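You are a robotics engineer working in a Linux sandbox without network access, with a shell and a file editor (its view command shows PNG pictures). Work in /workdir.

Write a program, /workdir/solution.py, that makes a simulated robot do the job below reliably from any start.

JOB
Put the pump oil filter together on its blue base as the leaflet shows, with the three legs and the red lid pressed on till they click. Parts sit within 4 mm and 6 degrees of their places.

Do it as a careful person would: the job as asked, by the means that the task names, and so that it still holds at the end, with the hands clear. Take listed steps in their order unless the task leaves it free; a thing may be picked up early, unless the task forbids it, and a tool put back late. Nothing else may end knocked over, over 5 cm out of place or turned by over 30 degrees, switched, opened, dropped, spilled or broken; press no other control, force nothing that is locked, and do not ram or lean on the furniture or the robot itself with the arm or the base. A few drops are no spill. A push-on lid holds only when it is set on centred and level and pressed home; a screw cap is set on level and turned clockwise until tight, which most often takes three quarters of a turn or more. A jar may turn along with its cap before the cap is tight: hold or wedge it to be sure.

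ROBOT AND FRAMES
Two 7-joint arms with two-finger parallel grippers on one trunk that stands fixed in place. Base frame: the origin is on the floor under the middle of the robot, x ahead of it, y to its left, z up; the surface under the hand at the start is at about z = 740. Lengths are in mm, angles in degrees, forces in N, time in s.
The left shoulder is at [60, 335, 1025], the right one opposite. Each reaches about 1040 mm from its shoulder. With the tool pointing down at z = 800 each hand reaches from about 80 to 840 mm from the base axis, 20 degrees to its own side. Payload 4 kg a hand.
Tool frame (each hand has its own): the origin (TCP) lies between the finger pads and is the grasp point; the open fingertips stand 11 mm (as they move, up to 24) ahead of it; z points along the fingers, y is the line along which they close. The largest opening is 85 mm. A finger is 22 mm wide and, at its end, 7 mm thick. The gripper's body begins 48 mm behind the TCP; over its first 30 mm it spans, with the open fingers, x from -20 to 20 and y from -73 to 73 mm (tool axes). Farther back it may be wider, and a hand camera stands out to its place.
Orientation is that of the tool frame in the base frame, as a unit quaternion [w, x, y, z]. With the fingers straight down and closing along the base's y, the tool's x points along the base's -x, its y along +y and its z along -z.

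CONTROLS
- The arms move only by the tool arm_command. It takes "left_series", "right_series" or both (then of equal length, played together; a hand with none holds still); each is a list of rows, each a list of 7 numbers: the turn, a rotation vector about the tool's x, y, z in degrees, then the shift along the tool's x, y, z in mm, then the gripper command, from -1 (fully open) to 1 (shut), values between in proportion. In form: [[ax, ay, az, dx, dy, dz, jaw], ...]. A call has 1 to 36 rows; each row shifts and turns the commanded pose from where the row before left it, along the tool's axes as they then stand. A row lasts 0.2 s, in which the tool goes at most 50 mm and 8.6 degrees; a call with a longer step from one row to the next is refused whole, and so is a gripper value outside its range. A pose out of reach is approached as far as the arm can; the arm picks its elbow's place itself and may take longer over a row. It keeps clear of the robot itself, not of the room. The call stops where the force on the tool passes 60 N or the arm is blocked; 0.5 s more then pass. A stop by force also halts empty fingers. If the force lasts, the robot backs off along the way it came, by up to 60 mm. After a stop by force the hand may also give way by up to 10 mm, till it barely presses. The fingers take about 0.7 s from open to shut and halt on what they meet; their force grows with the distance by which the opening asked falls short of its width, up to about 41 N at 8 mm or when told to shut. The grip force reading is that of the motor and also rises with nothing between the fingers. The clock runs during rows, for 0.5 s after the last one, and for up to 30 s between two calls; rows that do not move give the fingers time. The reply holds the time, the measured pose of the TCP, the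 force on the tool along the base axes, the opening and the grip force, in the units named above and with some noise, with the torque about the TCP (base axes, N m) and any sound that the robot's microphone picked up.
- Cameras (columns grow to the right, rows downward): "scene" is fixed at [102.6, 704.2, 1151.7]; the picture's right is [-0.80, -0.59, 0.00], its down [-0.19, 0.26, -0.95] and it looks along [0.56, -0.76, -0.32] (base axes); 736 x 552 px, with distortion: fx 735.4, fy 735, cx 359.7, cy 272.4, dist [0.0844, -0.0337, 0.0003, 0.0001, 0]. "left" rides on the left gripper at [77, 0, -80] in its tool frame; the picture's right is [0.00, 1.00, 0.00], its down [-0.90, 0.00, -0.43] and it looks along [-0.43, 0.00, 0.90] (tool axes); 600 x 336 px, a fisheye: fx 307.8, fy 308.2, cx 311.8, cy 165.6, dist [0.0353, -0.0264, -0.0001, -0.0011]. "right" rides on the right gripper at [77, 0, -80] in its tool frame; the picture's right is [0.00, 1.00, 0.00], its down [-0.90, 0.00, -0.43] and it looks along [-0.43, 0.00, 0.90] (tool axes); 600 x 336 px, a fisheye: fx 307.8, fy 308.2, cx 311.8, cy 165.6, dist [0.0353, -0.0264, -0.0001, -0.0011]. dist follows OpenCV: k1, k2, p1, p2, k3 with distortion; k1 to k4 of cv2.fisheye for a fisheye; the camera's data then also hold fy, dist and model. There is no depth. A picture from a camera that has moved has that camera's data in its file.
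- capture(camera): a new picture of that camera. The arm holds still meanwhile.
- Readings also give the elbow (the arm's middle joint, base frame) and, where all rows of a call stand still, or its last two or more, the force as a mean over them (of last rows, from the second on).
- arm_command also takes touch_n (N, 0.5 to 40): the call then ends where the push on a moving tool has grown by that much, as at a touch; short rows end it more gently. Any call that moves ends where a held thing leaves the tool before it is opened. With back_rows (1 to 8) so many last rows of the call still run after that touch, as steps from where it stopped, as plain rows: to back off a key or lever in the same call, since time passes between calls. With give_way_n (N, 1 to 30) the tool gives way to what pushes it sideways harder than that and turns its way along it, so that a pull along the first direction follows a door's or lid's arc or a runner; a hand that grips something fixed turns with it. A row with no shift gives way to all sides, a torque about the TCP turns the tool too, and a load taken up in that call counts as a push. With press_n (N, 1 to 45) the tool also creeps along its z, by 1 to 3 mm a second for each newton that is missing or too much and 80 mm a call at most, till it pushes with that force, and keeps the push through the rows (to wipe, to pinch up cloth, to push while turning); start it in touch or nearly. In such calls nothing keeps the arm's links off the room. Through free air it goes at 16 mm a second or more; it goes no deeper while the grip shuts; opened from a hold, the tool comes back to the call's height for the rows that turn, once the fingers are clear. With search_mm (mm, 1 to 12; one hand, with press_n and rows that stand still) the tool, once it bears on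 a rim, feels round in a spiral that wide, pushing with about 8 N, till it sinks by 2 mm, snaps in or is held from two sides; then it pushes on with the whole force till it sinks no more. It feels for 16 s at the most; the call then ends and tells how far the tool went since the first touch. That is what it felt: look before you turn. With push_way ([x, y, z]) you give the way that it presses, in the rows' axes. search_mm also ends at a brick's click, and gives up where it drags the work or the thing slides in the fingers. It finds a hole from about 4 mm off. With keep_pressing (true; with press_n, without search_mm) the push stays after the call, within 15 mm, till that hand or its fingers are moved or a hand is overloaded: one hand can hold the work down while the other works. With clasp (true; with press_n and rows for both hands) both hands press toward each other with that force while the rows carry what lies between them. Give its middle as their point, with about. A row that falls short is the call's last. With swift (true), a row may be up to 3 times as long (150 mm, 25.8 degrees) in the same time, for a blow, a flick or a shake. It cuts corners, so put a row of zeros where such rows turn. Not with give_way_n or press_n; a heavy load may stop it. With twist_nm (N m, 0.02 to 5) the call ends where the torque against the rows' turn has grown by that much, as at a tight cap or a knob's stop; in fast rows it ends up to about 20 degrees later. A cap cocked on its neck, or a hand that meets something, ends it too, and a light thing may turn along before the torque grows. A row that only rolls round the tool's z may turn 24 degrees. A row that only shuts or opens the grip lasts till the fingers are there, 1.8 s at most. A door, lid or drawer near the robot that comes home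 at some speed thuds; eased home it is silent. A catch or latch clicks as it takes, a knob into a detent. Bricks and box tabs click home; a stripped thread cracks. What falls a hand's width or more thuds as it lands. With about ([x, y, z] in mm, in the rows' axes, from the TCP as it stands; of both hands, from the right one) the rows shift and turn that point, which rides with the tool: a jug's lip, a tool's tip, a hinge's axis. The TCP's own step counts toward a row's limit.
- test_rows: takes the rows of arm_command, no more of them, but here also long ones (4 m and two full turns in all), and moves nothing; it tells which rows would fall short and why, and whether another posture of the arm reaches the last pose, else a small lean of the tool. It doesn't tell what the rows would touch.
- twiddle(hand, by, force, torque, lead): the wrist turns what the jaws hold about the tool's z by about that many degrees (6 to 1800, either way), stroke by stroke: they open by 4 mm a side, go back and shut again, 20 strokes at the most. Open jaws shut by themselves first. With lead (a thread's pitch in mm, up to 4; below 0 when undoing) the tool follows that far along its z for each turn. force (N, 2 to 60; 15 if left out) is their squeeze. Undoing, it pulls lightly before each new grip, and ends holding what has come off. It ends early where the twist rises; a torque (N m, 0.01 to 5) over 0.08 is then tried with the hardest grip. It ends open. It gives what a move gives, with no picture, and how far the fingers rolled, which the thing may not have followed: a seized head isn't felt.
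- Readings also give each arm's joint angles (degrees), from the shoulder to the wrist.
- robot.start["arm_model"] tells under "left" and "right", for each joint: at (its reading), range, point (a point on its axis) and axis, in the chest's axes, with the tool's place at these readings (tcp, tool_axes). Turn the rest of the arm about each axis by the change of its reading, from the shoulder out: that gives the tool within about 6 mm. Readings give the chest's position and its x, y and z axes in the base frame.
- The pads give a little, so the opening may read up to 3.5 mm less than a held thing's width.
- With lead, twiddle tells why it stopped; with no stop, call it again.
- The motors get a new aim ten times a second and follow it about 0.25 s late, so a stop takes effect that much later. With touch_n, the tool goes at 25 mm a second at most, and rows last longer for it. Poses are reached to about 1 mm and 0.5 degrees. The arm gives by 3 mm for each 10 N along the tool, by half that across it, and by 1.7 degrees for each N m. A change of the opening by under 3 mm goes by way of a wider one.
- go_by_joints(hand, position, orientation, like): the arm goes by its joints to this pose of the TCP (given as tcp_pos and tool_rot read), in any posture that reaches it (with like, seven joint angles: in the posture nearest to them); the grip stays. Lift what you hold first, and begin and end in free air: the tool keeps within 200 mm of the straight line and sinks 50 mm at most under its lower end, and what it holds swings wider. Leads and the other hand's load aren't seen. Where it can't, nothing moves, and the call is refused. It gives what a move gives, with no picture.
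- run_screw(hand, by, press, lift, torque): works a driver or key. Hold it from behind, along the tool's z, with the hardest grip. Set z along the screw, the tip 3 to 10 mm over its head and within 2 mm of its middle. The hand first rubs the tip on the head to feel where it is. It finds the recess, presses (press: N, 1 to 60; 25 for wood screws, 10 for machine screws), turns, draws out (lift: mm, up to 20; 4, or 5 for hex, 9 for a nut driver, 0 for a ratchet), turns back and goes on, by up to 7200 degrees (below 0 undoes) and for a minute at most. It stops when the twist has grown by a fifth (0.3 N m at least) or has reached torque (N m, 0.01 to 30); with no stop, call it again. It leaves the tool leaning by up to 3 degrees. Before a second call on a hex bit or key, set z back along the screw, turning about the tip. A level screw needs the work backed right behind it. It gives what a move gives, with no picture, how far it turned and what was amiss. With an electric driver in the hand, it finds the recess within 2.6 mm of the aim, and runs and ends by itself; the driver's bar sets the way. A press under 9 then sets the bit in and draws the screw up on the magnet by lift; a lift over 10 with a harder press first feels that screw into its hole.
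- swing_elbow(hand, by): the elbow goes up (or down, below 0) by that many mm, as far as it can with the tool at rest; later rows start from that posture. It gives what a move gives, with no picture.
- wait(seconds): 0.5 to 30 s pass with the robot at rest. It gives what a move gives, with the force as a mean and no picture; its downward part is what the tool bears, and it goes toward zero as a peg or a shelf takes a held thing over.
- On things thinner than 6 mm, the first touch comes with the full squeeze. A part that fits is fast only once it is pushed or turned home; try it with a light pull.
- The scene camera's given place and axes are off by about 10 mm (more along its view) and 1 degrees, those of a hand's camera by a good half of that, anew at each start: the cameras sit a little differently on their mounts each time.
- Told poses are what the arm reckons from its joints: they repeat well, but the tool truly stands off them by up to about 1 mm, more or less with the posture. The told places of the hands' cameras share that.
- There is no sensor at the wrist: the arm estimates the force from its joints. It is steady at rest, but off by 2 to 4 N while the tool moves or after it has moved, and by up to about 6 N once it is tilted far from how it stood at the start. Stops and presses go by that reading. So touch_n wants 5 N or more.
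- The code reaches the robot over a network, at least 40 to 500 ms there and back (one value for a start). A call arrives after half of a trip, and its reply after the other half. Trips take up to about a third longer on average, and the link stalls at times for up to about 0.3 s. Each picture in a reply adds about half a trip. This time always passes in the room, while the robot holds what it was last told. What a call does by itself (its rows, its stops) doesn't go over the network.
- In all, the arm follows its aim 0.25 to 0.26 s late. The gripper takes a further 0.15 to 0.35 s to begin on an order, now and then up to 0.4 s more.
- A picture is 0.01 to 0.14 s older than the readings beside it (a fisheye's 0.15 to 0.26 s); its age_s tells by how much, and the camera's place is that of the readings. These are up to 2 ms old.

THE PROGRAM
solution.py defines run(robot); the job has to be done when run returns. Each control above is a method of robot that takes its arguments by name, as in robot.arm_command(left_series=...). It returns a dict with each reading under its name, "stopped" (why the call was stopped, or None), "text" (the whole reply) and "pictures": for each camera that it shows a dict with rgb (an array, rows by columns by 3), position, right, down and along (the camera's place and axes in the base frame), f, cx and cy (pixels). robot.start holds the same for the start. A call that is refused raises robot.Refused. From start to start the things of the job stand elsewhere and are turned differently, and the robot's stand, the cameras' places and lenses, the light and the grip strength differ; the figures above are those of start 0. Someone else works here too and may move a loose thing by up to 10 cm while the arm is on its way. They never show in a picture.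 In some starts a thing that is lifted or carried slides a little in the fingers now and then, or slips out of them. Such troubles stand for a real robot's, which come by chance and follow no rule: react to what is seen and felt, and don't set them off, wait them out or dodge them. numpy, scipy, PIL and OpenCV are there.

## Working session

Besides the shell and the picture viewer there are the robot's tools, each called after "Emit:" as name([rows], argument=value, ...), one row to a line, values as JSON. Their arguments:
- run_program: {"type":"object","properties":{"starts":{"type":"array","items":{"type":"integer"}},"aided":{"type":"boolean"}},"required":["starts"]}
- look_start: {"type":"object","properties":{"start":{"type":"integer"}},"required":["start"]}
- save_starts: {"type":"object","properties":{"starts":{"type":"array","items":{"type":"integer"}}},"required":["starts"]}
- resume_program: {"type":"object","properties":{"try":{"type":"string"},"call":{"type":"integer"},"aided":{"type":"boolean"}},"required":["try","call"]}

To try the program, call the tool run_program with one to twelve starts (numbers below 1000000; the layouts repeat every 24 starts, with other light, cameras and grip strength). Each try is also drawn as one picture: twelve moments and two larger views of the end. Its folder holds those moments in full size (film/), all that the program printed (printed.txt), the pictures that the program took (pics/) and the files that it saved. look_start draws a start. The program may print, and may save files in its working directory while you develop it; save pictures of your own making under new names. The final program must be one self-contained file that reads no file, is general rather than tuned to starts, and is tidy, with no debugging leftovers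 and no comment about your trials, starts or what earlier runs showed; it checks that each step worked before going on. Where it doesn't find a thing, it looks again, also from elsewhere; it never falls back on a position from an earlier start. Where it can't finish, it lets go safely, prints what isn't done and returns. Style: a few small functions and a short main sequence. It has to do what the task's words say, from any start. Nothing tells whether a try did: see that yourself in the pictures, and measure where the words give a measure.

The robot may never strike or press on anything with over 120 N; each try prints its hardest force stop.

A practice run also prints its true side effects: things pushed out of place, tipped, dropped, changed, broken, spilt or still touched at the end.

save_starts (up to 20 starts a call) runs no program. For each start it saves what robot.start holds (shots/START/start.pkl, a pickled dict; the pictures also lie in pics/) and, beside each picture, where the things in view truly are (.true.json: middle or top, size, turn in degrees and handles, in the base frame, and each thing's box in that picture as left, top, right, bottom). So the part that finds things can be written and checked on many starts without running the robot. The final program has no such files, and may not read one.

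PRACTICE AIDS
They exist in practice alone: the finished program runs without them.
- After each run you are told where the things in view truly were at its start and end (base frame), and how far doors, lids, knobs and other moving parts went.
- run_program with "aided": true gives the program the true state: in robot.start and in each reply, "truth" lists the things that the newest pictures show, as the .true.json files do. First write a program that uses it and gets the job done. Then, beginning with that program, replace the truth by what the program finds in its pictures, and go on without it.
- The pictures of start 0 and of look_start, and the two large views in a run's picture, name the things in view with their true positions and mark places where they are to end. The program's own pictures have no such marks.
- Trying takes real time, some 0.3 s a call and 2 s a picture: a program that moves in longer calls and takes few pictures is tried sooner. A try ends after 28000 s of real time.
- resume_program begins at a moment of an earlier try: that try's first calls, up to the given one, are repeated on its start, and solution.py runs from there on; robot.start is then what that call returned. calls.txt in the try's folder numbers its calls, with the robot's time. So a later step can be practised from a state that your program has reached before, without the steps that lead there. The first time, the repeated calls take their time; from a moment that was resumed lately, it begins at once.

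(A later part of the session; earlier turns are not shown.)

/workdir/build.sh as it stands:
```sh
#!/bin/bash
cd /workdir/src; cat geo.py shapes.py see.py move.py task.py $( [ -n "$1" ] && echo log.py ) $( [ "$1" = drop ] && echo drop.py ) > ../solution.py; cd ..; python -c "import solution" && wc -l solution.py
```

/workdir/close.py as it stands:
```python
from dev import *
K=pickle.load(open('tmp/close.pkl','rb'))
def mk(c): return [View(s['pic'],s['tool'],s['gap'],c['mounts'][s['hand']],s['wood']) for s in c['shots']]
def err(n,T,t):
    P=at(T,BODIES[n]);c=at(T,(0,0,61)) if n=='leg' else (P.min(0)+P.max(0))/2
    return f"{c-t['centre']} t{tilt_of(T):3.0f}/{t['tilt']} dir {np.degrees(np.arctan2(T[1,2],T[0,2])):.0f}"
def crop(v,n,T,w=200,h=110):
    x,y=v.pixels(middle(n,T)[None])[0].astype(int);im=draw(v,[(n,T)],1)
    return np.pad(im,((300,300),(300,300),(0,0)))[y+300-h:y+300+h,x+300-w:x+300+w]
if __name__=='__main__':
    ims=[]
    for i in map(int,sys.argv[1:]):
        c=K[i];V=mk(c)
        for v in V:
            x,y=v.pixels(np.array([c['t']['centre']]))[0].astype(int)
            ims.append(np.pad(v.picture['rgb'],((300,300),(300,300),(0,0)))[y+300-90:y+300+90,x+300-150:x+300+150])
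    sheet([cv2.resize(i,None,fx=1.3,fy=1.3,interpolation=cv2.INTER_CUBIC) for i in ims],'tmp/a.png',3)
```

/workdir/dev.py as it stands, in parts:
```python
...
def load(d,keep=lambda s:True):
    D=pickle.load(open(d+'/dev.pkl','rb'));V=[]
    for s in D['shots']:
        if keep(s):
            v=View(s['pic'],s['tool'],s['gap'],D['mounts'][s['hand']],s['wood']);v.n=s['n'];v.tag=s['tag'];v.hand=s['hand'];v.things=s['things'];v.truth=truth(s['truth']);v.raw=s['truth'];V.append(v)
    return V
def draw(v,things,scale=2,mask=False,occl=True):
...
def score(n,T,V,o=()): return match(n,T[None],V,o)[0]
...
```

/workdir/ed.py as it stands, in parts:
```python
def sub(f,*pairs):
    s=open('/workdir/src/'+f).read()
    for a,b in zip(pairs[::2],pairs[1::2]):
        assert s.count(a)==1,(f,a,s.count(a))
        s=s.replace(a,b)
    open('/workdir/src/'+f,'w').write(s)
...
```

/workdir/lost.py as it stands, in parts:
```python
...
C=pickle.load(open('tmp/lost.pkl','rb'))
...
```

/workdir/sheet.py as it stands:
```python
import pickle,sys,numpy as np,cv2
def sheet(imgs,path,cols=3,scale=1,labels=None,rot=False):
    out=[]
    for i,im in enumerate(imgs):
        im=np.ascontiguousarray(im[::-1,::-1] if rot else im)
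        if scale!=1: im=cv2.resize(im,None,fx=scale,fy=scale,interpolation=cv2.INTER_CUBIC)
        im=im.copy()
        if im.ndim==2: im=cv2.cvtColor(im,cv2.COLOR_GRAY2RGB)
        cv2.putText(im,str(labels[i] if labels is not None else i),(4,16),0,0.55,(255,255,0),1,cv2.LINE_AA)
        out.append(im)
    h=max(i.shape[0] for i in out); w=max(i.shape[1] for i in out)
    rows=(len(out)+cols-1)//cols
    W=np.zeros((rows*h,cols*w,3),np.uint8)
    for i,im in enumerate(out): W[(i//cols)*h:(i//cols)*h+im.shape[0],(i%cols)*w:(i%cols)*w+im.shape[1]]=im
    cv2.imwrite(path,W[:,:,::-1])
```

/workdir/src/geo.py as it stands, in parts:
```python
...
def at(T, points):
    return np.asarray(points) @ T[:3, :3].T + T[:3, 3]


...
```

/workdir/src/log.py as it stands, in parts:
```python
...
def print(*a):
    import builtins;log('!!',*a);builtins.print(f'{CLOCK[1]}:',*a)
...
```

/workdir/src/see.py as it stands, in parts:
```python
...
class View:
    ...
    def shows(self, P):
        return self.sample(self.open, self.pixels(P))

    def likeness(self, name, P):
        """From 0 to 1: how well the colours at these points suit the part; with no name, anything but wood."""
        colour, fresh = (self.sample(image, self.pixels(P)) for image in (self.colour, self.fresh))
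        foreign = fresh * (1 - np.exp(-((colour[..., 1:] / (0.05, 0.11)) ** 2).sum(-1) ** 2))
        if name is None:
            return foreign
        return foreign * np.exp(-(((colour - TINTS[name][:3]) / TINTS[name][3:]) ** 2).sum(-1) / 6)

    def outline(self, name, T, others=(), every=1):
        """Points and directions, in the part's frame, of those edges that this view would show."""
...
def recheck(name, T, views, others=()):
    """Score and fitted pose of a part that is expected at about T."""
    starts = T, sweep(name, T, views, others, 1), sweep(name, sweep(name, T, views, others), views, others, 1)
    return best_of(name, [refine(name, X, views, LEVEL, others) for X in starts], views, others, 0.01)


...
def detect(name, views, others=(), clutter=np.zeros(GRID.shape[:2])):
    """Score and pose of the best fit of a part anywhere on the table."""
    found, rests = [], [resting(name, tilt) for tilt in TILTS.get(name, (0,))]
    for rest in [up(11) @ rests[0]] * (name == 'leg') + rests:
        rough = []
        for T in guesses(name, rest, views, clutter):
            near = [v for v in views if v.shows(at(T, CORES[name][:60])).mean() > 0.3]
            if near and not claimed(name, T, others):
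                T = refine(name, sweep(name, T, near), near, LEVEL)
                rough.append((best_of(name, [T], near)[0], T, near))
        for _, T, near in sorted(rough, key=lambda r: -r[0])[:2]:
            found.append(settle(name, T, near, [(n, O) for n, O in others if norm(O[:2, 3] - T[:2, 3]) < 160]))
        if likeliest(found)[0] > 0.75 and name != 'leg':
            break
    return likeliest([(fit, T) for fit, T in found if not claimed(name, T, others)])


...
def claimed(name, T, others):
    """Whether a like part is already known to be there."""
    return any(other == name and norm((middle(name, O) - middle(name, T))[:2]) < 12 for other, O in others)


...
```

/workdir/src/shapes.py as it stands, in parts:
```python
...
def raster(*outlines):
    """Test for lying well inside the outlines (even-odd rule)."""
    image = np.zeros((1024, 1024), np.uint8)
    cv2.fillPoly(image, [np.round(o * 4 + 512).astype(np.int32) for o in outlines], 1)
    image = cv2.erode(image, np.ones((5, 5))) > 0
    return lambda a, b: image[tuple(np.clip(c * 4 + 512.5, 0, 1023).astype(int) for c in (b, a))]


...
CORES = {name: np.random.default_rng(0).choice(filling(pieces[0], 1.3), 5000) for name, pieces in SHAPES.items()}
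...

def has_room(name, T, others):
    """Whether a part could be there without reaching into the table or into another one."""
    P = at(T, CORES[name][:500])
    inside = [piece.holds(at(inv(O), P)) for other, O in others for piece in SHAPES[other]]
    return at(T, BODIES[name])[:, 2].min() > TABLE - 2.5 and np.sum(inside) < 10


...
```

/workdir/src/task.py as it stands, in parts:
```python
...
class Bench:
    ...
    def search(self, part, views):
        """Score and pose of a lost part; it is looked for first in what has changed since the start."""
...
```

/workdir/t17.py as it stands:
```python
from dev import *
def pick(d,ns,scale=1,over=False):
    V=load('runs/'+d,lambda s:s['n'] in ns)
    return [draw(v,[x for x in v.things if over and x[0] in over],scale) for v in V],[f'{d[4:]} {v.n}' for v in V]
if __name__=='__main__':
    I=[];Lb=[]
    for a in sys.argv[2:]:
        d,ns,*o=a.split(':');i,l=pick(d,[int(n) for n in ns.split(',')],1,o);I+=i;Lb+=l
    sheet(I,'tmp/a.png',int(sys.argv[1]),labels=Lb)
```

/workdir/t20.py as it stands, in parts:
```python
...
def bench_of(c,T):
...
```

```bash
cd /workdir && ./L 020_start45 32 90 a | cut -c1-150 | head -70; python - <<'EOF'
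import pickle
D=pickle.load(open('runs/020_start45/dev.pkl','rb'))
for s in D['shots']:
    for t in s['truth']:
        if 'beaker' in t['name'] and 30<s['n']<100: print(s['n'],s['hand'],t['centre'],t['tilt'],t.get('box'))
D=pickle.load(open('runs/020_start48/dev.pkl','rb'))
for s in D['shots']:
    for t in s['truth']:
        if 'bracket' in t['name'] and 140<s['n']<190: print(s['n'],s['hand'],t['centre'],t['tilt'],t['yaw'])
EOF
```

```text
32 MOUNT True [ 70.2 -3.4 -76.8] [0.45, 0.48, -0.26]
32 detect 0.89 base@[676.2 40.4 740. ] t0.0 ERR[-0.3 0.4 -0. ] t0
32 detect 0.67 rack@[781.3 285.5 740. ] t0.0
32 detect 0.74 beaker@[736.2 393.9 740. ] t0.0 ERR[1.2 0.9 0. ] t0
32 detect 0.88 bracket@[532.8 226.5 740. ] t0.0 ERR[ 0.1 0.1 -0. ] t0
32 detect 0.84 cup@[ 675. -260.8 740. ] t0.0 ERR[-0. -0.8 0. ] t0
32 detect 0.86 strainer@[444.9 37.7 740. ] t0.0 ERR[-0.1 0.7 0. ] t0
32 detect 0.80 cartridge@[501.6 -95.2 740. ] t0.0 ERR[-0.4 -0.2 0. ] t0
32 detect 0.89 spreader@[ 529.5 -270.2 740. ] t0.0 ERR[-0.5 -0.2 0. ] t0
32 detect 0.84 lid@[ 682.9 -121. 740. ] t0.0 ERR[-0.1 0. 0. ] t0
32 detect 0.90 funnel@[574. -6.8 740. ] t0.0 ERR[ 0. 0.2 -0. ] t0
32 == PLAN beaker left grasp [-2.8 0. 73.3] lean 8 head 16 seat
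33 r make_way.park 23 [ 399.6 -449.9 1052.1] F [-0.3 0. 1.6] gap 85.2 q [-36 9 -19 96 3 76 16] 
34 swing swing_elbow [107.0, -370.9, 1440.9] [-36 9 -19 96 3 76 16]
35 l take.travel 15 [734. 394.7 910.9] F [-0.4 1.3 1.4] gap 77.2 q [ -4 51 2 52 0 69 -12] 
37 l shift.take 24 {'touch_n': 8} [733.3 391.9 813.5] F [0. 0.7 1.8] gap 77.2 q [ -4 56 1 60 2 56 -14] 
39 l take.grip 1 [733.3 392. 814. ] F [-0.4 0.3 0.9] gap 54.8 q [ -4 56 1 60 2 56 -14] 
40 l bring.travel 12 [724.1 333.6 964.1] F [-1.3 0.8 2.1] gap 62.8 q [ 1 48 1 50 2 75 -17] 
40 !! DROP row 10 of 40 [724.1 333.6 964.1]
41 l bring.travel 3 [724.1 333.4 964.1] F [-1.2 0.3 2.3] gap 0.0 q [ 1 48 1 50 2 75 -17] 
43 l shift.grip 1 [724.1 333.4 964.1] F [-1.4 0.2 1.8] gap 67.2 q [ 1 48 1 50 2 75 -17] 
44 l shift.rise 6 [ 724.1 333.7 1035.3] F [-1.2 0. 0.7] gap 67.2 q [ 1 47 1 37 2 88 -16] 
44 !! the beaker slipped out
45 l overview.look_from 10 [ 469.4 220.8 1040.1] F [-0.6 -0.7 0.2] gap 85.2 q [ 12 10 -6 97 4 64 -19] 
47 l overview.look_from 7 [ 599.9 199.4 1040.9] F [0.5 0.1 2. ] gap 85.2 q [ 15 18 -4 91 12 48 -24] 
49 l overview.look_from 7 [ 740.5 199.9 1039.9] F [-1. 1.1 1.4] gap 85.2 q [ 11 37 -4 60 9 59 -17] 
51 l make_way.park 14 [ 398.7 448.4 1048.5] F [ 0.2 -0.6 0.7] gap 85.2 q [-20 8 0 98 0 74 20] 
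52 swing swing_elbow [109.8, 354.0, 1441.9] [-20 8 0 98 0 74 20]
53 r overview.look_from 10 [ 470.4 -219.1 1039.8] F [-1.5 -1.9 0.2] gap 85.2 q [-10 13 -33 96 12 64 -26] 
55 r overview.look_from 7 [ 600.1 -200.5 1040.3] F [-1.5 0.1 -0.2] gap 85.2 q [ -2 21 -28 90 25 50 -34] 
57 r overview.look_from 7 [ 740.2 -200.2 1041.4] F [-2.1 0.1 0.4] gap 85.2 q [ 1 39 -26 60 28 61 -27] 
58 recheck 0.88 rack@[781.4 285.7 740. ] t0.0 moved [0.1 0.3 0. ]
58 recheck 0.05 beaker@[744.4 388.4 740. ] t0.0 ERR[ 133.4 -646.6 10. ] t90 moved [ 9.3 -4.6 -0. ]
58 detect 0.20 beaker@[781.9 318.4 740. ] t0.0 ERR[ 170.9 -716.6 10. ] t90
58 detect 0.47 beaker@[231.8 457.2 767.7] t90.0 ERR[-378.7 -538.6 10. ] t90
58 recheck 0.88 bracket@[532.8 226.5 740. ] t0.0 ERR[ 0.1 0.1 -0. ] t0 moved [-0. -0. -0.]
58 recheck 0.81 cartridge@[501.7 -95.2 740. ] t0.0 ERR[-0.3 -0.2 0. ] t0 moved [0. 0. 0.]
59 r make_way.park 14 [ 399.7 -450.2 1049.5] F [ 0. -1.1 0. ] gap 85.2 q [-44 10 -29 97 5 75 14] 
60 swing swing_elbow [104.0, -381.1, 1440.0] [-44 10 -29 97 5 75 14]
61 l overview.look_from 5 [ 440.2 399.7 1040.1] F [0.5 0.3 1.5] gap 85.2 q [-15 5 -4 104 -2 62 12] 
63 l overview.look_from 11 [ 720.7 379.5 1039.9] F [-0.3 0.6 3.2] gap 85.2 q [-9 32 -6 69 1 54 4] 
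65 l overview.look_from 12 [ 698.8 30.5 1039.4] F [-0.9 -0.1 1.8] gap 85.2 q [ 31 41 2 53 12 64 -33] 
67 l overview.look_from 10 [ 450. 30.3 1040.7] F [-0.1 -0.8 0.9] gap 85.2 q [ 40 20 -2 83 8 69 -44] 
69 l make_way.park 14 [ 399.6 450.4 1049.8] F [-0.2 0.9 -0.3] gap 85.2 q [-4 8 18 98 -2 75 23] 
70 swing swing_elbow [115.7, 340.0, 1441.9] [-4 8 18 98 -2 75 23]
71 r overview.look_from 5 [ 439.8 -399.8 1040.2] F [-2.2 -0.9 1.1] gap 85.2 q [-40 7 -31 103 2 62 8] 
73 r overview.look_from 11 [ 720.3 -379.8 1040.8] F [-2.8 -1.2 0.1] gap 85.2 q [-20 35 -28 68 19 55 -7] 
75 r overview.look_from 12 [ 699.6 -29.6 1041. ] F [-1.7 0.2 -0.6] gap 85.2 q [ 22 43 -21 52 30 68 -42] 
77 r overview.look_from 10 [ 450. -29.5 1039.8] F [-0.2 0.4 1.6] gap 85.2 q [ 23 23 -27 83 19 71 -53] 
78 detect 0.20 beaker@[782. 318.2 740. ] t0.0 ERR[ 171. -716.8 10. ] t90
78 detect 0.25 beaker@[198.7 534.3 767.7] t90.0 ERR[-417.3 -539.7 10. ] t90
79 r make_way.park 14 [ 399.5 -450.1 1050. ] F [-0.5 1.2 -0.3] gap 85.2 q [-26 8 -7 97 1 75 19] 
80 swing swing_elbow [108.8, -360.0, 1442.0] [-26 8 -7 97 1 75 18]
81 l look_at_seat.travel 20 [677.2 40.6 870.7] F [-1.7 0. 0.7] gap 85.2 q [ 27 62 9 36 -9 83 -22] 
83 l inspect.look_from 5 [676.6 131.4 931.5] F [-1.2 0.6 -1.2] gap 85.2 q [ 21 53 9 44 -8 84 -15] 
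84 seatfit beaker 0.16
84 INSPECT None False False None off False
84 !! the beaker has to be looked for
85 l overview.look_from 11 [ 469.9 219.5 1039.4] F [ 0.2 -0.9 1. ] gap 85.2 q [ 27 10 12 98 1 63 -16] 
87 l overview.look_from 7 [ 600.5 199.6 1040.1] F [0.9 0.2 3. ] gap 85.2 q [ 27 18 13 91 3 47 -17] 
89 l overview.look_from 7 [ 740.4 199.7 1039.3] F [-0.8 -0.3 1.2] gap 85.2 q [ 18 37 11 61 -2 58 -10] 
32 right [735.0, 393.0, 779.0] 0 None
36 left [735.0, 393.0, 779.0] 0 None
38 left [735.0, 393.0, 779.0] 0 None
42 left [664.0, 843.0, 768.0] 90 None
46 left [611.0, 1035.0, 768.0] 90 None
48 left [611.0, 1035.0, 768.0] 90 None
50 left [611.0, 1035.0, 768.0] 90 None
54 right [611.0, 1035.0, 768.0] 90 None
56 right [611.0, 1035.0, 768.0] 90 None
58 right [611.0, 1035.0, 768.0] 90 None
62 left [611.0, 1035.0, 768.0] 90 None
64 left [611.0, 1035.0, 768.0] 90 None
66 left [611.0, 1035.0, 768.0] 90 None
68 left [611.0, 1035.0, 768.0] 90 None
72 right [611.0, 1035.0, 768.0] 90 None
74 right [611.0, 1035.0, 768.0] 90 None
76 right [611.0, 1035.0, 768.0] 90 None
78 right [611.0, 1035.0, 768.0] 90 None
82 left [611.0, 1035.0, 768.0] 90 None
84 left [611.0, 1035.0, 768.0] 90 None
86 left [611.0, 1035.0, 768.0] 90 None
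88 left [611.0, 1035.0, 768.0] 90 None
90 left [611.0, 1035.0, 768.0] 90 None
94 right [611.0, 1035.0, 768.0] 90 None
96 right [611.0, 1035.0, 768.0] 90 None
98 right [611.0, 1035.0, 768.0] 90 None
143 left [427.0, -50.0, 744.0] 0 146.0
145 left [427.0, -50.0, 744.0] 0 146.0
150 left [475.0, -46.0, 744.0] 180 67.0
154 left [475.0, -46.0, 744.0] 180 67.0
156 left [475.0, -46.0, 744.0] 180 67.0
158 left [475.0, -46.0, 744.0] 180 67.0
162 right [475.0, -46.0, 744.0] 180 67.0
164 right [475.0, -46.0, 744.0] 180 67.0
166 right [475.0, -46.0, 744.0] 180 67.0
168 right [475.0, -46.0, 744.0] 180 67.0
170 right [475.0, -46.0, 744.0] 180 67.0
173 right [634.0, -51.0, 913.0] 180 21.0
178 right [634.0, -50.0, 861.0] 180 21.0
180 right [634.0, -50.0, 861.0] 180 21.0
182 right [634.0, -50.0, 861.0] 180 21.0
184 right [634.0, -50.0, 861.0] 180 21.0
187 right [634.0, -50.0, 861.0] 180 21.0
```

```bash
cd /workdir && W=150 ./F 020_start42 300 470 "spreader" | grep -v "overview\|park" | head -90
```

```text
300 lower True off [-1.3 0.1 0.4] funnel@[731.1 130.3 752.7] t0.0 ERR[ -1.9 0.3 -54.3] t1
302 == PLAN funnel left grasp [-5.4 0. 62. ] lean 16 head -15 to [731.1 130.3 752.7] t0
312 lower False off [ 0.5 -0.3 19. ] funnel@[731.1 130.3 752.7] t0.0 ERR[ -2.9 -0.7 -19.3] t0
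318 lower True off [-1.5 -1.4 0. ] funnel@[731.1 130.3 752.7] t0.0 ERR[ -2.9 -0.7 -18.3] t0
320 !! there is no way to take the spreader
334 recheck 0.46 spreader@[736.6 119.5 740. ] t0.0 ERR[ 8.6 343.5 0. ] t0 moved [-0.6 4.4 0. ]
334 detect 0.66 spreader@[737.4 135.7 740. ] t0.0 ERR[ 9.4 359.7 0. ] t0
334 == PLAN spreader left grasp [-6.1 0. 27.2] lean 16 head 30 seat
338 recheck 0.36 spreader@[737. 141.1 740. ] t0.0 ERR[ 9. 365.1 0. ] t0 moved [-0.4 5.4 0. ]
340 !! the spreader is not where it was
354 detect 0.62 spreader@[737.8 120.2 740. ] t0.0 ERR[ 9.9 344.2 -0. ] t0
354 == PLAN spreader left grasp [-11.7 0. 27.5] lean 32 head -74 seat
358 recheck 0.24 spreader@[743.2 107.1 740. ] t0.0 ERR[ 15.2 331.1 -0. ] t0 moved [ 5.3 -13.1 0. ]
360 !! the spreader is not where it was
374 detect 0.48 spreader@[239.7 535.2 740. ] t0.0 ERR[-488.3 759.2 -0. ] t0
374 == PLAN spreader left grasp [-8.9 0. 27.6] lean 24 head 135 seat
378 recheck 0.00 spreader@[239.5 535.4 740. ] t0.0 ERR[-488.5 759.4 -0. ] t0 moved [-0.2 0.2 -0. ]
380 !! the spreader is not where it was
394 detect 0.50 spreader@[229.2 541.7 740. ] t0.0 ERR[-498.7 765.7 -0. ] t0
394 == PLAN spreader left grasp [-8.9 0. 27.6] lean 24 head 135 seat
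398 recheck 0.04 spreader@[219. 548.9 740. ] t0.0 ERR[-509. 772.9 -0. ] t0 moved [-10.3 7.3 -0. ]
400 !! the spreader is not where it was
414 detect 0.52 spreader@[618.6 -10.1 750. ] t0.0 ERR[-109.4 213.9 10. ] t0
414 !! there is no way to take the spreader
430 recheck 0.55 spreader@[618.7 -10.6 750. ] t0.0 ERR[-109.3 213.4 10. ] t0 moved [ 0.1 -0.5 -0. ]
430 detect 0.63 spreader@[619.1 -1.6 750. ] t0.0 ERR[-108.9 222.4 10. ] t0
430 !! there is no way to take the spreader
446 recheck 0.56 spreader@[620.5 -14.1 750. ] t0.0 ERR[-107.5 210. 10. ] t0 moved [ 1.8 -3.4 -0. ]
446 detect 0.36 spreader@[ 727.8 -225.1 740. ] t0.0 ERR[-0.2 -1.1 -0. ] t0
446 detect 0.86 spreader@[ 727.8 -225.1 740. ] t0.0 ERR[-0.2 -1.1 -0. ] t0
446 == PLAN spreader right grasp [ 0. 0. 25.] lean 0 head -47 seat
453 in_fingers 0.74 spreader@[628.3 -8. 965.5] t0.2 ERR[-0.7 -0.1 0.4] t0 moved [-0.1 -0.1 0. ]
455 lower True off [ 0.2 0.6 -0.3] spreader@[628.6 -7.7 929.9] t0.1 ERR[ -0.4 0.3 -35.2] t0
460 seatfit spreader 0.86
460 INSPECT None True False spreader@[628.8 -7.3 910.2] t0.2 ERR[-0.3 -0.3 1.2] t0 off [ 0. 0.6 -0.6]
460 == PLAN lid right grasp [ 0. 0. 21.] lean 0 head 46 seat
470 lower True off [-0.1 0. -0.4] lid@[628.3 -8.1 921.9] t0.1 ERR[ -1.7 -1.1 -44.2] t0
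```

```bash
cd /workdir && grep -n "spreader\|!!" runs/020_start42/log.txt | sed -E 's/^[0-9]+: *([0-9]+) +[0-9.]+ +/\1 /; s/ +/ /g' | cut -c1-130 | head -24; python t17.py 3 020_start42:247,249,251,255,257,259 2>&1 | tail -3
```

```text
32 detect 0.87 spreader@[ 727.7 -225.3 740. ] t0.0 ERR[-0.3 -1.4 -0. ] t0
69 !! DROP row 10 of 29 [714.6 164.5 896.1]
73 !! the leg slipped out
87 recheck 0.36 spreader@[ 729.1 -225.4 740. ] t0.0 ERR[ 1.1 -1.4 -0. ] t0 moved [ 1.4 -0.1 -0. ]
87 detect 0.48 spreader@[233.6 542.6 740. ] t0.0 ERR[-494.4 766.6 0. ] t0
133 !! the leg slipped out
147 recheck 0.34 spreader@[227.2 535.8 740. ] t0.0 ERR[-500.8 759.8 -0. ] t0 moved [-6.4 -6.9 -0. ]
147 detect 0.37 spreader@[ 727.9 -225.1 740. ] t0.0 ERR[-0.1 -1.1 -0. ] t0
147 detect 0.88 spreader@[ 727.9 -225.1 740. ] t0.0 ERR[-0.1 -1.1 -0. ] t0
188 !! DROP row 14 of 33 [478.5 76.7 883. ]
192 !! the bracket slipped out
206 recheck 0.28 spreader@[ 728.6 -225.1 740. ] t0.0 ERR[ 0.6 -1.1 -0. ] t0 moved [ 0.7 -0. -0. ]
206 detect 0.62 spreader@[738. 117.8 740. ] t0.0 ERR[ 10. 341.8 0. ] t0
245 !! the strainer slipped out
261 recheck 0.50 spreader@[737.2 115.1 740. ] t0.0 ERR[ 9.2 339.1 0. ] t0 moved [-0.8 -2.7 0. ]
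261 detect 0.62 spreader@[738.3 139. 740. ] t0.0 ERR[ 10.3 363. 0. ] t0
320 !! there is no way to take the spreader
334 recheck 0.46 spreader@[736.6 119.5 740. ] t0.0 ERR[ 8.6 343.5 0. ] t0 moved [-0.6 4.4 0. ]
334 detect 0.66 spreader@[737.4 135.7 740. ] t0.0 ERR[ 9.4 359.7 0. ] t0
334 == PLAN spreader left grasp [-6.1 0. 27.2] lean 16 head 30 seat
338 recheck 0.36 spreader@[737. 141.1 740. ] t0.0 ERR[ 9. 365.1 0. ] t0 moved [-0.4 5.4 0. ]
340 !! the spreader is not where it was
354 detect 0.62 spreader@[737.8 120.2 740. ] t0.0 ERR[ 9.9 344.2 -0. ] t0
354 == PLAN spreader left grasp [-11.7 0. 27.5] lean 32 head -74 seat
```

```bash
cd /workdir && cat > t25.py <<'EOF'
from dev import *
V=load('runs/020_start42',lambda s:73<s['n']<=87)
th=V[-1].things
T=[T for n,T in th if n=='spreader'][0];others=[(n,X) for n,X in th if n!='spreader']
print(T[:3,3],[(n,X[:3,3]) for n,X in others])
print(recheck('spreader',T,V,others)[0], score('spreader',T,V,others),score('spreader',T,V))
for v in V: print(v.n,v.hand,score('spreader',T,[v],others),score('spreader',T,[v]),len(v.outline('spreader',T,others)[0]),v.shows(at(T,CORES['spreader'][:60])).mean(),v.likeness('spreader',at(T,CORES['spreader'][:60])).mean())
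sheet([draw(v,[('spreader',T)],1) for v in V],'tmp/a.png',3)
EOF
OMP_NUM_THREADS=1 python t25.py
```

```text
[ 727.68 -225.35  740.  ] [('base', array([627.8 ,  -7.47, 739.99])), ('rack', array([730.75, 234.65, 740.  ])), ('beaker', array([628.3 ,  -7.69, 751.39])), ('leg', array([585.19, -52.35, 752.05])), ('leg', array([728.76, 235.37, 752.  ])), ('leg', array([730.53, 279.26, 752.  ])), ('bracket', array([412.41, 132.34, 740.  ])), ('cup', array([449.74, -37.94, 740.  ])), ('strainer', array([ 599.91, -358.54,  740.  ])), ('cartridge', array([ 626.74, -237.4 ,  740.  ])), ('lid', array([ 473.1 , -222.91,  740.  ])), ('funnel', array([436.02, 162.46, 744.43]))]
0.3605447365194981 0.27804384929612364 0.8707449433735317
75 left 0.0 0.0 1 0.0 0.0
77 left 0.10661819707031417 0.8141254430918823 1 1.0 0.8027851289186011
79 left 0.0 0.7684274682962393 1 1.0 0.819513628658849
83 right 0.0 0.0 1 0.0 0.0
85 right 0.14924249597408132 0.8929933131786636 1 1.0 0.9207264727729488
87 right 0.16120508089978997 0.9009279072483882 1 1.0 0.8219595323834459
```

View /workdir/tmp/a.png

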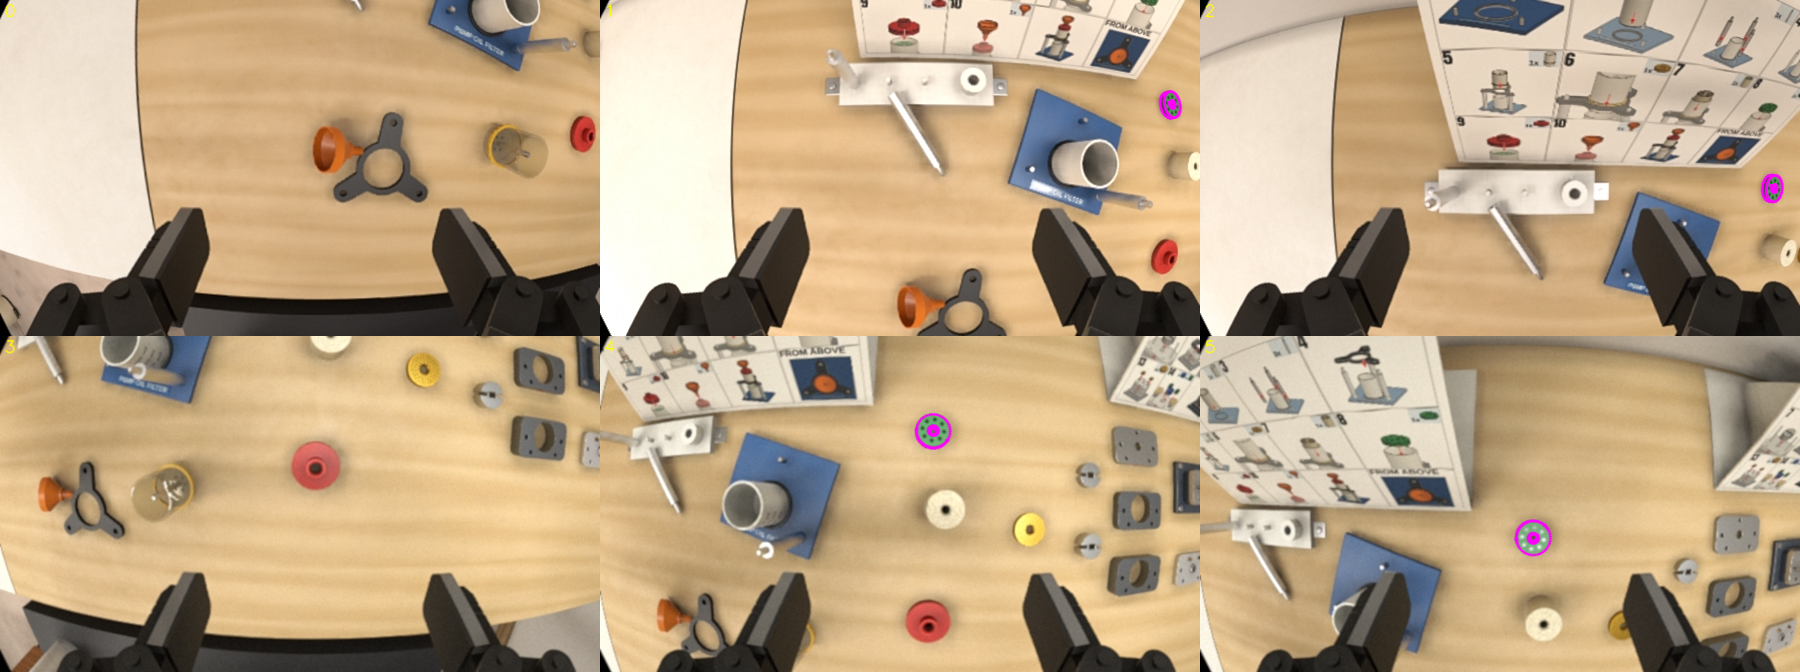

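```bash
cd /workdir && cat > t26.py <<'EOF'
from dev import *
V=load('runs/020_start48',lambda s:s['n'] in (143,145,168,170))
ims=[]
for v in V:
    t=[t for t in v.raw if 'bracket' in t['name']][0];print(t)
    ims.append(cv2.resize(v.picture['rgb'],None,fx=1.6,fy=1.6,interpolation=cv2.INTER_CUBIC))
sheet(ims,'tmp/a.png',2)
EOF
OMP_NUM_THREADS=1 python t26.py; cat shots/0/pics/000_left.true.json | head -c 2500
```

```text
{'name': 'cup bracket', 'centre': [427.0, -50.0, 744.0], 'size': [136.0, 112.0, 9.0], 'yaw': 146.0, 'tilt': 0, 'foot_top_z': [740.0, 749.0]}
{'name': 'cup bracket', 'centre': [427.0, -50.0, 744.0], 'size': [136.0, 112.0, 9.0], 'yaw': 146.0, 'tilt': 0, 'foot_top_z': [740.0, 749.0]}
{'name': 'cup bracket', 'centre': [475.0, -46.0, 744.0], 'size': [136.0, 112.0, 9.0], 'yaw': 67.0, 'tilt': 180, 'foot_top_z': [740.0, 749.0]}
{'name': 'cup bracket', 'centre': [475.0, -46.0, 744.0], 'size': [136.0, 112.0, 9.0], 'yaw': 67.0, 'tilt': 180, 'foot_top_z': [740.0, 749.0]}
{"time_s": 0.0, "things": [{"name": "filter base", "centre": [632.0, -47.0, 753.0], "size": [150.0, 135.0, 27.0], "yaw": -158.0, "tilt": 0, "foot_top_z": [740.0, 767.0], "box": [151, 155, 262, 248]}, {"name": "catch beaker", "centre": [589.0, 201.0, 779.0], "size": [55.0, 55.0, 78.0], "yaw": -76.0, "tilt": 0, "foot_top_z": [740.0, 818.0], "box": [343, 168, 390, 231]}, {"name": "cup bracket", "centre": [427.0, -50.0, 744.0], "size": [136.0, 112.0, 9.0], "yaw": 146.0, "tilt": 0, "foot_top_z": [740.0, 749.0], "box": [145, 51, 241, 141]}, {"name": "filter cup", "centre": [736.0, -202.0, 783.0], "size": [60.0, 60.0, 86.0], "yaw": 88.0, "tilt": 0, "foot_top_z": [740.0, 826.0], "box": [109, 237, 160, 294]}, {"name": "brass strainer", "centre": [458.0, 179.0, 745.0], "size": [44.0, 44.0, 10.0], "yaw": -114.0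, "tilt": 0, "foot_top_z": [740.0, 750.0], "box": [335, 84, 369, 118]}, {"name": "paper cartridge", "centre": [654.0, -189.0, 766.0], "size": [44.0, 44.0, 52.0], "yaw": 92.0, "tilt": 0, "foot_top_z": [740.0, 792.0], "box": [112, 202, 150, 243]}, {"name": "spreader disc", "centre": [411.0, -192.0, 745.0], "size": [44.0, 44.0, 10.0], "yaw": -12.0, "tilt": 0, "foot_top_z": [740.0, 750.0], "box": [88, 64, 117, 97]}, {"name": "oil funnel", "centre": [489.0, -70.0, 768.0], "size": [56.0, 56.0, 56.0], "yaw": -11.0, "tilt": 0, "foot_top_z": [740.0, 796.0], "box": [143, 114, 185, 157]}, {"name": "stand leg", "centre": [731.0, 280.0, 813.0], "size": [16.0, 16.0, 122.0], "yaw": 90.0, "tilt": 0, "foot_top_z": [752.0, 874.0], "box": [392, 253, 424, 314]}, {"name": "stand leg", "centre": [731.0, 235.0, 813.0], "size": [16.0, 16.0, 122.0], "yaw": 90.0, "tilt": 0, "foot_top_z": [752.0, 874.0], "box": [367, 255, 393, 316]}, {"name": "stand leg", "centre": [731.0, 190.0, 813.0], "size": [16.0, 16.0, 122.0], "yaw": 90.0, "tilt": 0, "foot_top_z": [752.0, 874.0], "box": [344, 256, 362, 317]}, {"name": "filter lid", "centre": [534.0, -244.0, 754.0], "size": [60.0, 60.0, 28.0], "yaw": -176.0, "tilt": 0, "foot_top_z": [740.0, 768.0], "box": [79, 137, 109, 173]}, {"name": "tall rotor", "centre": [576.0, -450.0, 752.0], "size": [35.0, 35.0, 24.0], "yaw": -90.0, "tilt": 0, "foot_top_z": [740.0, 764.0], "box": [22, 167, 40, 188]}]}
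```

View /workdir/tmp/a.png

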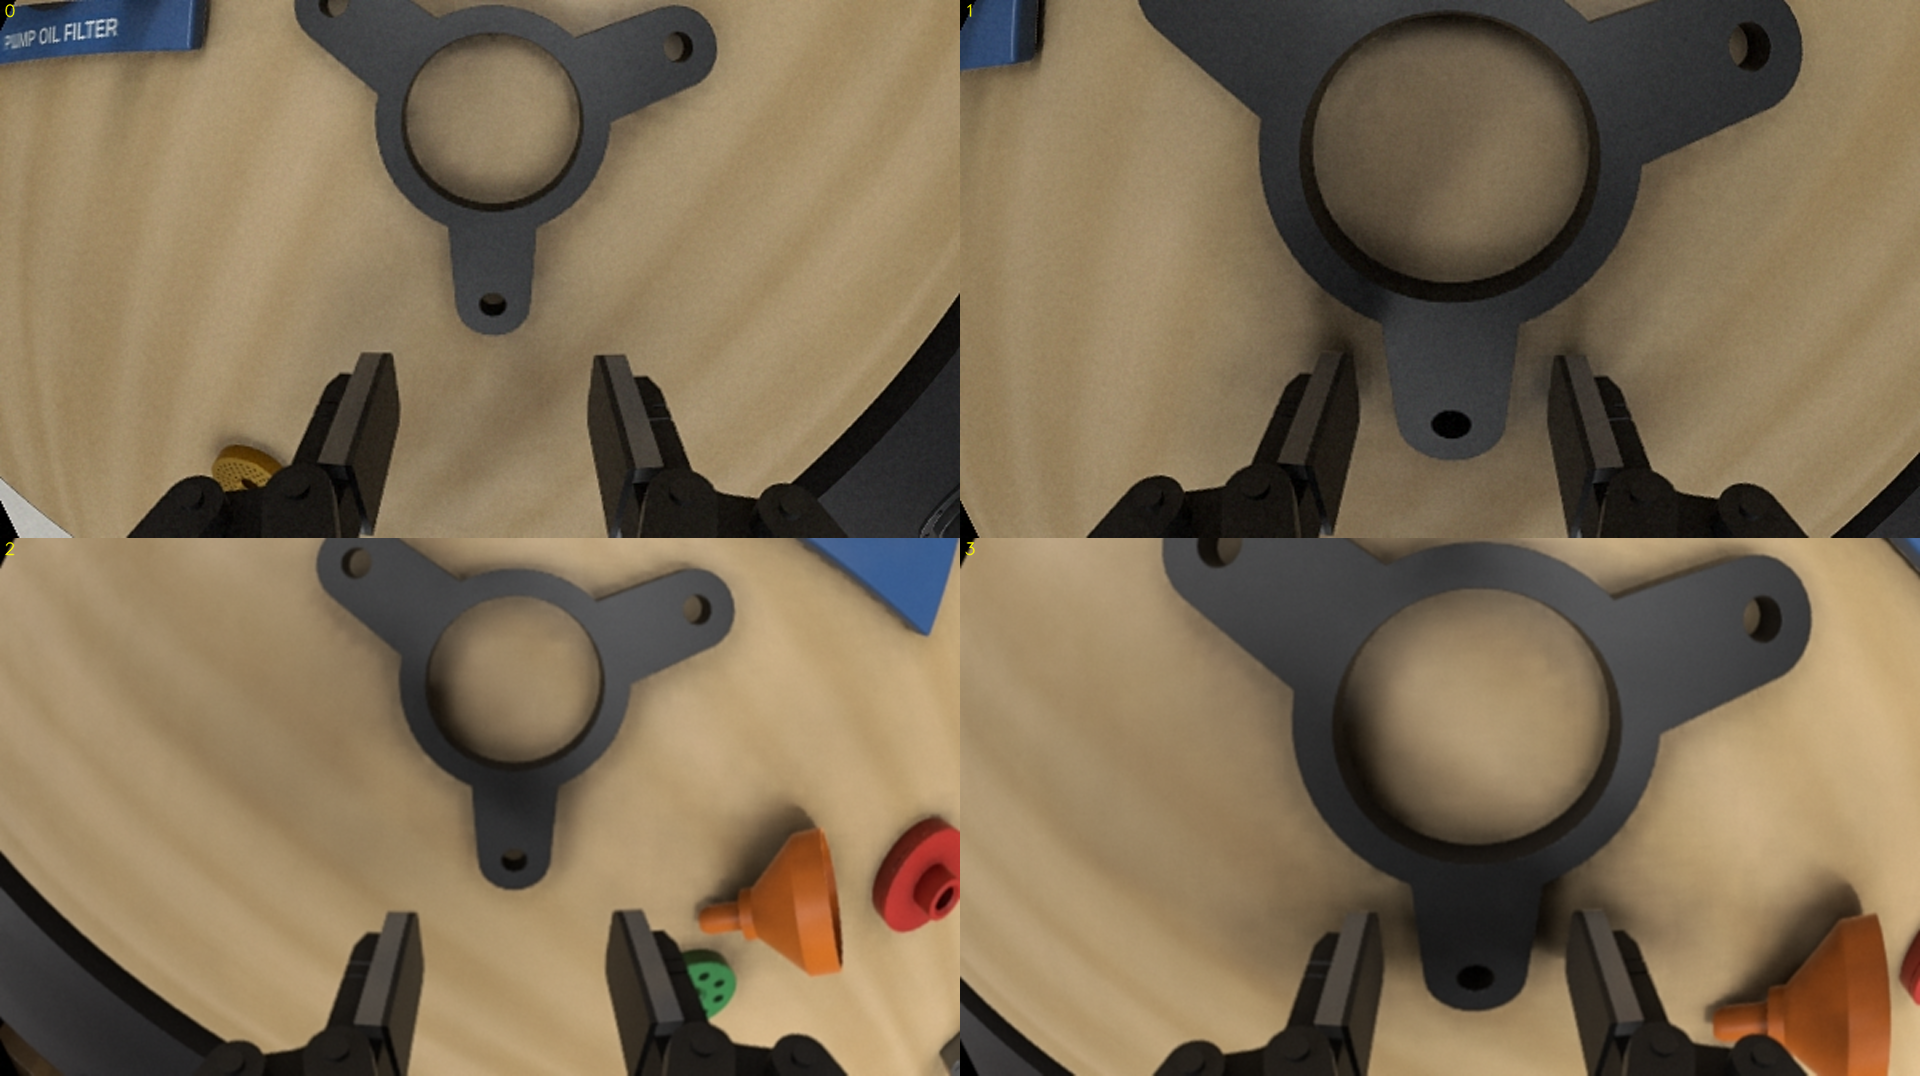

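```bash
cd /workdir && cat > e.py <<'EOF'
from ed import *
sub('shapes.py','''np.zeros((1024, 1024), np.uint8)''','np.zeros((1200, 1200), np.uint8)','o * 4 + 512)','o * 4 + 600)','c * 4 + 512.5, 0, 1023)','c * 4 + 600.5, 0, 1199)',
'''def has_room(name, T, others):
    """Whether a part could be there without reaching into the table or into another one."""''','''def has_room(name, T, others, share=0.02):
    """Whether a part could be there without reaching into the table, or by more than that share into others."""''',
'np.sum(inside) < 10','np.sum(inside) < share * len(P)')
sub('see.py','''if near and not claimed(name, T, others):
''','''if near and not claimed(name, T, others):
''','''for fit, T in found if not claimed(name, T, others)])''','''for fit, T in found if has_room(name, T, others, 0.3) and not claimed(name, T, others)])''')
EOF
python e.py; cat t20.py; cat lost.py | head -40; cat mkbench.py
```

```text
from lost import *
import close
def bench_of(c,T):
    b=Bench(Fake());V,b.clutter=views(c);o=list(c['others'])
    b.base.pose=o.pop(0)[1];b.rack.pose=o.pop(0)[1];part=None
    for p in b.parts:
        m=[i for i,t in enumerate(o) if t[0]==p.name]
        if p.host.pose is not None and m:
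            i=min(m,key=lambda i:norm(o[i][1][:3,3]-p.seat[:3,3]))
            if norm(o[i][1][:3,3]-p.seat[:3,3])<6: p.pose=o.pop(i)[1];p.seated=True;continue
        if part is None and p.name==c['name']: part=p;p.pose=T
        elif m: p.pose=o.pop(m[0])[1]
    return b,part,V
if __name__=='__main__':
  for i in map(int,sys.argv[1:]):
    c=C[i];b,part,V=bench_of(c,None)
    fit,part.pose=b.search(part,V);part.tries=1
    k=[k for k in close.K if k['d']==c['d'] and norm(np.subtract(k['t']['centre'],c['t']['centre']))<3]
    if part.name=='leg' and not part.stands: fit,part.pose=fit_leg(part.pose,close.mk(k[0]) if k else V,Relief(b.things(part)))
    HOPELESS=1e9;import dev;dev.HOPELESS=1e9
    t0=time.time();arm,g,T,pl=plan(b,part,Place(part.seat,34))
    cost=easiest(arm,part.name,Place(part.pose,54),g.tool,g.opening,b.relief())[0]
    print(i,c['name'],len(k),f'{fit:.2f}',err(c['name'],part.pose,c['t']),arm.side,g.tool[:3,3],g.opening,f'pick cost {cost:.0f} lean {180-tilt_of(T@g.tool):.0f}','to',pl.pose[:3,3],f'{time.time()-t0:.0f}s',b.in_the_way(part) and b.in_the_way(part).name,flush=True)
from dev import *
C=pickle.load(open('tmp/lost.pkl','rb'))
def mk(c,S): 
    V=[View(s['pic'],s['tool'],s['gap'],c['mounts'][s['hand']],s['wood']) for s in S]
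    for v,s in zip(V,S): v.hand=s['hand'];v.n=s['n']
    return V
def views(c):
    F=mk(c,c['first']);V=mk(c,c['shots'][:6])
    for v in V: v.before=min(F,key=lambda f:norm(f.tool-v.tool))
    cl=clutter_of(F,c['shots'][0]['things'])
    return V,cl
def err(n,T,t):
    if T is None: return 'None'
    P=at(T,BODIES[n]);return f"{norm((P.min(0)+P.max(0))/2-t['centre']):4.0f} t{tilt_of(T):3.0f}"
if __name__=='__main__':
  for i in map(int,sys.argv[1:]):
    c=C[i];V,cl=views(c);n=c['name'];o=c['others']
    moved=[(m,T) for m,T in o if m not in('base','rack')]
    N=[v.news().without(moved) for v in V]
    t0=time.time();b=detect(n,N,o,cl);t1=time.time()
    a=detect(n,V,o,cl) if 'OLD' in __import__('os').environ else (0,None)
    print(i,c['d'][5:],n,c['t']['tilt'],f'old {a[0]:.2f}',err(n,a[1],c['t']),f'| new {b[0]:.2f}',err(n,b[1],c['t']),f'{t1-t0:.0f}s',flush=True)
from dev import *
import os
cases=[]
for d in sorted(sum([glob.glob(f'runs/{r}_start*') for r in sys.argv[2:]],[])):
    D=pickle.load(open(d+'/dev.pkl','rb'));S=D['shots']
    groups=[];last=-9
    for s in S:
        if 'overview' in s['tag'] and s['n']>int(sys.argv[1]):
            if s['n']-last>7: groups.append([])
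            groups[-1].append(s);last=s['n']
    first=[s for s in S if 'overview' in s['tag'] and s['n']<=int(sys.argv[1])]
    seen=set()
    for g in groups:
        tr={}
        for s in g:
            for t in s['truth']:
                if t['name'] in NAMES: tr[(NAMES[t['name']],*np.round(np.array(t['centre'])/6))]=t
        things=g[0]['things']
        def cen(n,T):
            P=at(T,BODIES[n]);return (P.min(0)+P.max(0))/2
        ok=[(n,T) for n,T in things if n in('rack','base') or any(k[0]==n and norm(cen(n,T)-t['centre'])<(25 if n in('bracket','funnel') else 7) for k,t in tr.items()) or not any(k[0]==n for k in tr)]
        for k,t in tr.items():
            n=k[0]
            if n!='base' and not any(m==n and norm(cen(n,T)-t['centre'])<(25 if n in('bracket','funnel') else 7) for m,T in ok) and k not in seen:
                seen.add(k);cases.append(dict(d=d,n=g[0]['n'],name=n,t=t,others=ok,shots=g,first=first,mounts=D['mounts']))
                print(len(cases)-1,d[5:],g[0]['n'],len(g),n,t['centre'],t['tilt'])
pickle.dump(cases,open('tmp/lost.pkl','wb'))
```

```bash
cd /workdir && export OMP_NUM_THREADS=1 && python mkbench.py 34 018 020 | wc -l && cat > t27.py <<'EOF'
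from t20 import *
for i in range(int(sys.argv[1]),len(C),2):
    c=C[i]
    try: b,part,V=bench_of(c,None);t0=time.time();fit,T=b.search(part,V)
    except Exception as e: print(i,'skip',repr(e)[:60]);continue
    print(i,c['d'][5:],c['n'],c['name'],c['t']['centre'],c['t']['tilt'],f'{fit:.2f}',err(c['name'],T,c['t']),f'{time.time()-t0:.0f}s',flush=True)
EOF
(python t27.py 0 > tmp/o0 & python t27.py 1 > tmp/o1; wait); sort -n tmp/o0 tmp/o1
```

```text
54
0 018_start30 46 beaker [621.0, 87.0, 768.0] 90 0.82    1 t 90 5s
1 018_start30 137 leg [643.0, 117.0, 748.0] 90 0.68    4 t 90 5s
2 018_start30 194 funnel [619.0, 128.0, 757.0] 62 0.71   12 t 63 5s
3 018_start30 323 funnel [515.0, -240.0, 757.0] 63 0.61   17 t 63 5s
4 018_start31 95 leg [321.0, -315.0, 748.0] 90 0.72    3 t 90 3s
5 018_start31 173 cup [552.0, -136.0, 783.0] 0 0.85    1 t  0 3s
6 018_start31 210 strainer [594.0, -136.0, 745.0] 0 0.84    0 t  0 1s
7 018_start32 61 bracket [401.0, 122.0, 744.0] 0 0.82   28 t  0 6s
8 018_start32 61 leg [723.0, 105.0, 748.0] 90 0.61    5 t 90 4s
9 018_start32 240 cartridge [318.0, 286.0, 762.0] 90 0.72    1 t 90 2s
10 018_start32 307 cartridge [570.0, 324.0, 766.0] 0 0.00 None 9s
11 018_start34 96 bracket [591.0, 216.0, 744.0] 0 0.63   24 t  0 5s
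12 018_start34 96 funnel [578.0, 224.0, 760.0] 53 0.44   17 t 63 5s
13 018_start34 96 leg [617.0, 374.0, 748.0] 90 0.68    1 t 90 4s
14 018_start34 172 bracket [591.0, 206.0, 744.0] 0 0.87   18 t  0 3s
15 018_start34 239 bracket [563.0, 29.0, 755.0] 8 0.78   30 t  0 11s
16 018_start34 239 lid [515.0, 96.0, 754.0] 0 0.83    1 t  0 1s
17 018_start36 40 beaker [767.0, 439.0, 779.0] 0 0.83    0 t  0 1s
18 018_start36 96 leg [504.0, 315.0, 748.0] 90 0.62    5 t 90 3s
19 018_start36 263 funnel [577.0, 388.0, 757.0] 62 0.57   12 t 63 5s
20 018_start38 139 funnel [620.0, 242.0, 757.0] 62 0.58   13 t 63 6s
21 018_start40 73 funnel [450.0, 160.0, 757.0] 62 0.62   17 t 63 4s
22 018_start40 73 leg [606.0, 121.0, 748.0] 90 0.70    1 t 90 3s
23 018_start40 132 leg [664.0, 45.0, 801.0] 0 0.69    0 t  0 4s
24 018_start40 172 bracket [517.0, 19.0, 744.0] 0 0.87   24 t  0 2s
25 018_start40 226 strainer [438.0, -125.0, 745.0] 0 0.79    0 t  0 1s
26 018_start41 94 leg [712.0, 65.0, 748.0] 90 0.68    3 t 90 4s
27 018_start41 181 cup [716.0, -111.0, 783.0] 0 0.81    1 t  0 2s
28 018_start41 236 cartridge [510.0, -148.0, 766.0] 0 0.81    1 t  0 1s
29 020_start42 75 bracket [403.0, 117.0, 744.0] 0 0.88   28 t  0 6s
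30 020_start42 75 leg [663.0, 197.0, 754.0] 98 0.63    6 t 90 6s
31 020_start42 135 spreader [728.0, -224.0, 745.0] 0 0.00 None 4s
32 020_start42 135 leg [634.0, 52.0, 812.0] 0 0.81    0 t  0 6s
33 020_start42 194 bracket [498.0, 59.0, 744.0] 0 0.89    3 t  0 3s
34 020_start42 249 strainer [621.0, -153.0, 745.0] 0 0.87    0 t  0 1s
35 020_start43 70 bracket [483.0, 65.0, 744.0] 0 0.90   28 t  0 4s
36 020_start43 70 leg [732.0, -90.0, 812.0] 0 0.80    1 t  0 4s
37 020_start43 112 leg [756.0, -70.0, 759.0] 90 0.57   14 t 90 5s
38 020_start43 215 bracket [605.0, -79.0, 755.0] 6 0.80   28 t  0 11s
39 020_start44 91 leg [624.0, 89.0, 758.0] 80 0.65    3 t 80 6s
40 020_start44 230 lid [637.0, -157.0, 754.0] 0 0.82    1 t  0 1s
41 020_start45 46 beaker [611.0, 1035.0, 768.0] 90 0.00 None 7s
42 020_start46 62 leg [654.0, 105.0, 801.0] 0 0.76    1 t  0 4s
43 020_start46 137 bracket [563.0, 14.0, 751.0] 7 0.87   28 t  7 5s
44 020_start46 196 strainer [677.0, -291.0, 745.0] 0 0.82    1 t  0 1s
45 020_start47 42 beaker [566.0, 178.0, 779.0] 0 0.81    1 t  0 1s
46 020_start47 83 leg [742.0, 33.0, 760.0] 89 0.61    5 t 89 5s
47 020_start47 198 bracket [428.0, 38.0, 744.0] 0 0.88    2 t  0 1s
48 020_start48 60 bracket [427.0, -50.0, 744.0] 0 0.85   28 t  0 4s
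49 020_start48 60 leg [669.0, 109.0, 801.0] 0 0.75    1 t  0 3s
50 020_start48 127 funnel [464.0, -169.0, 757.0] 62 0.73   13 t 63 3s
51 020_start48 154 bracket [475.0, -46.0, 744.0] 180 0.88   21 t  0 1s
52 020_start49 88 leg [676.0, 146.0, 748.0] 90 0.65    1 t 90 4s
53 020_start49 252 funnel [618.0, 150.0, 757.0] 62 0.76   12 t 63 3s
```

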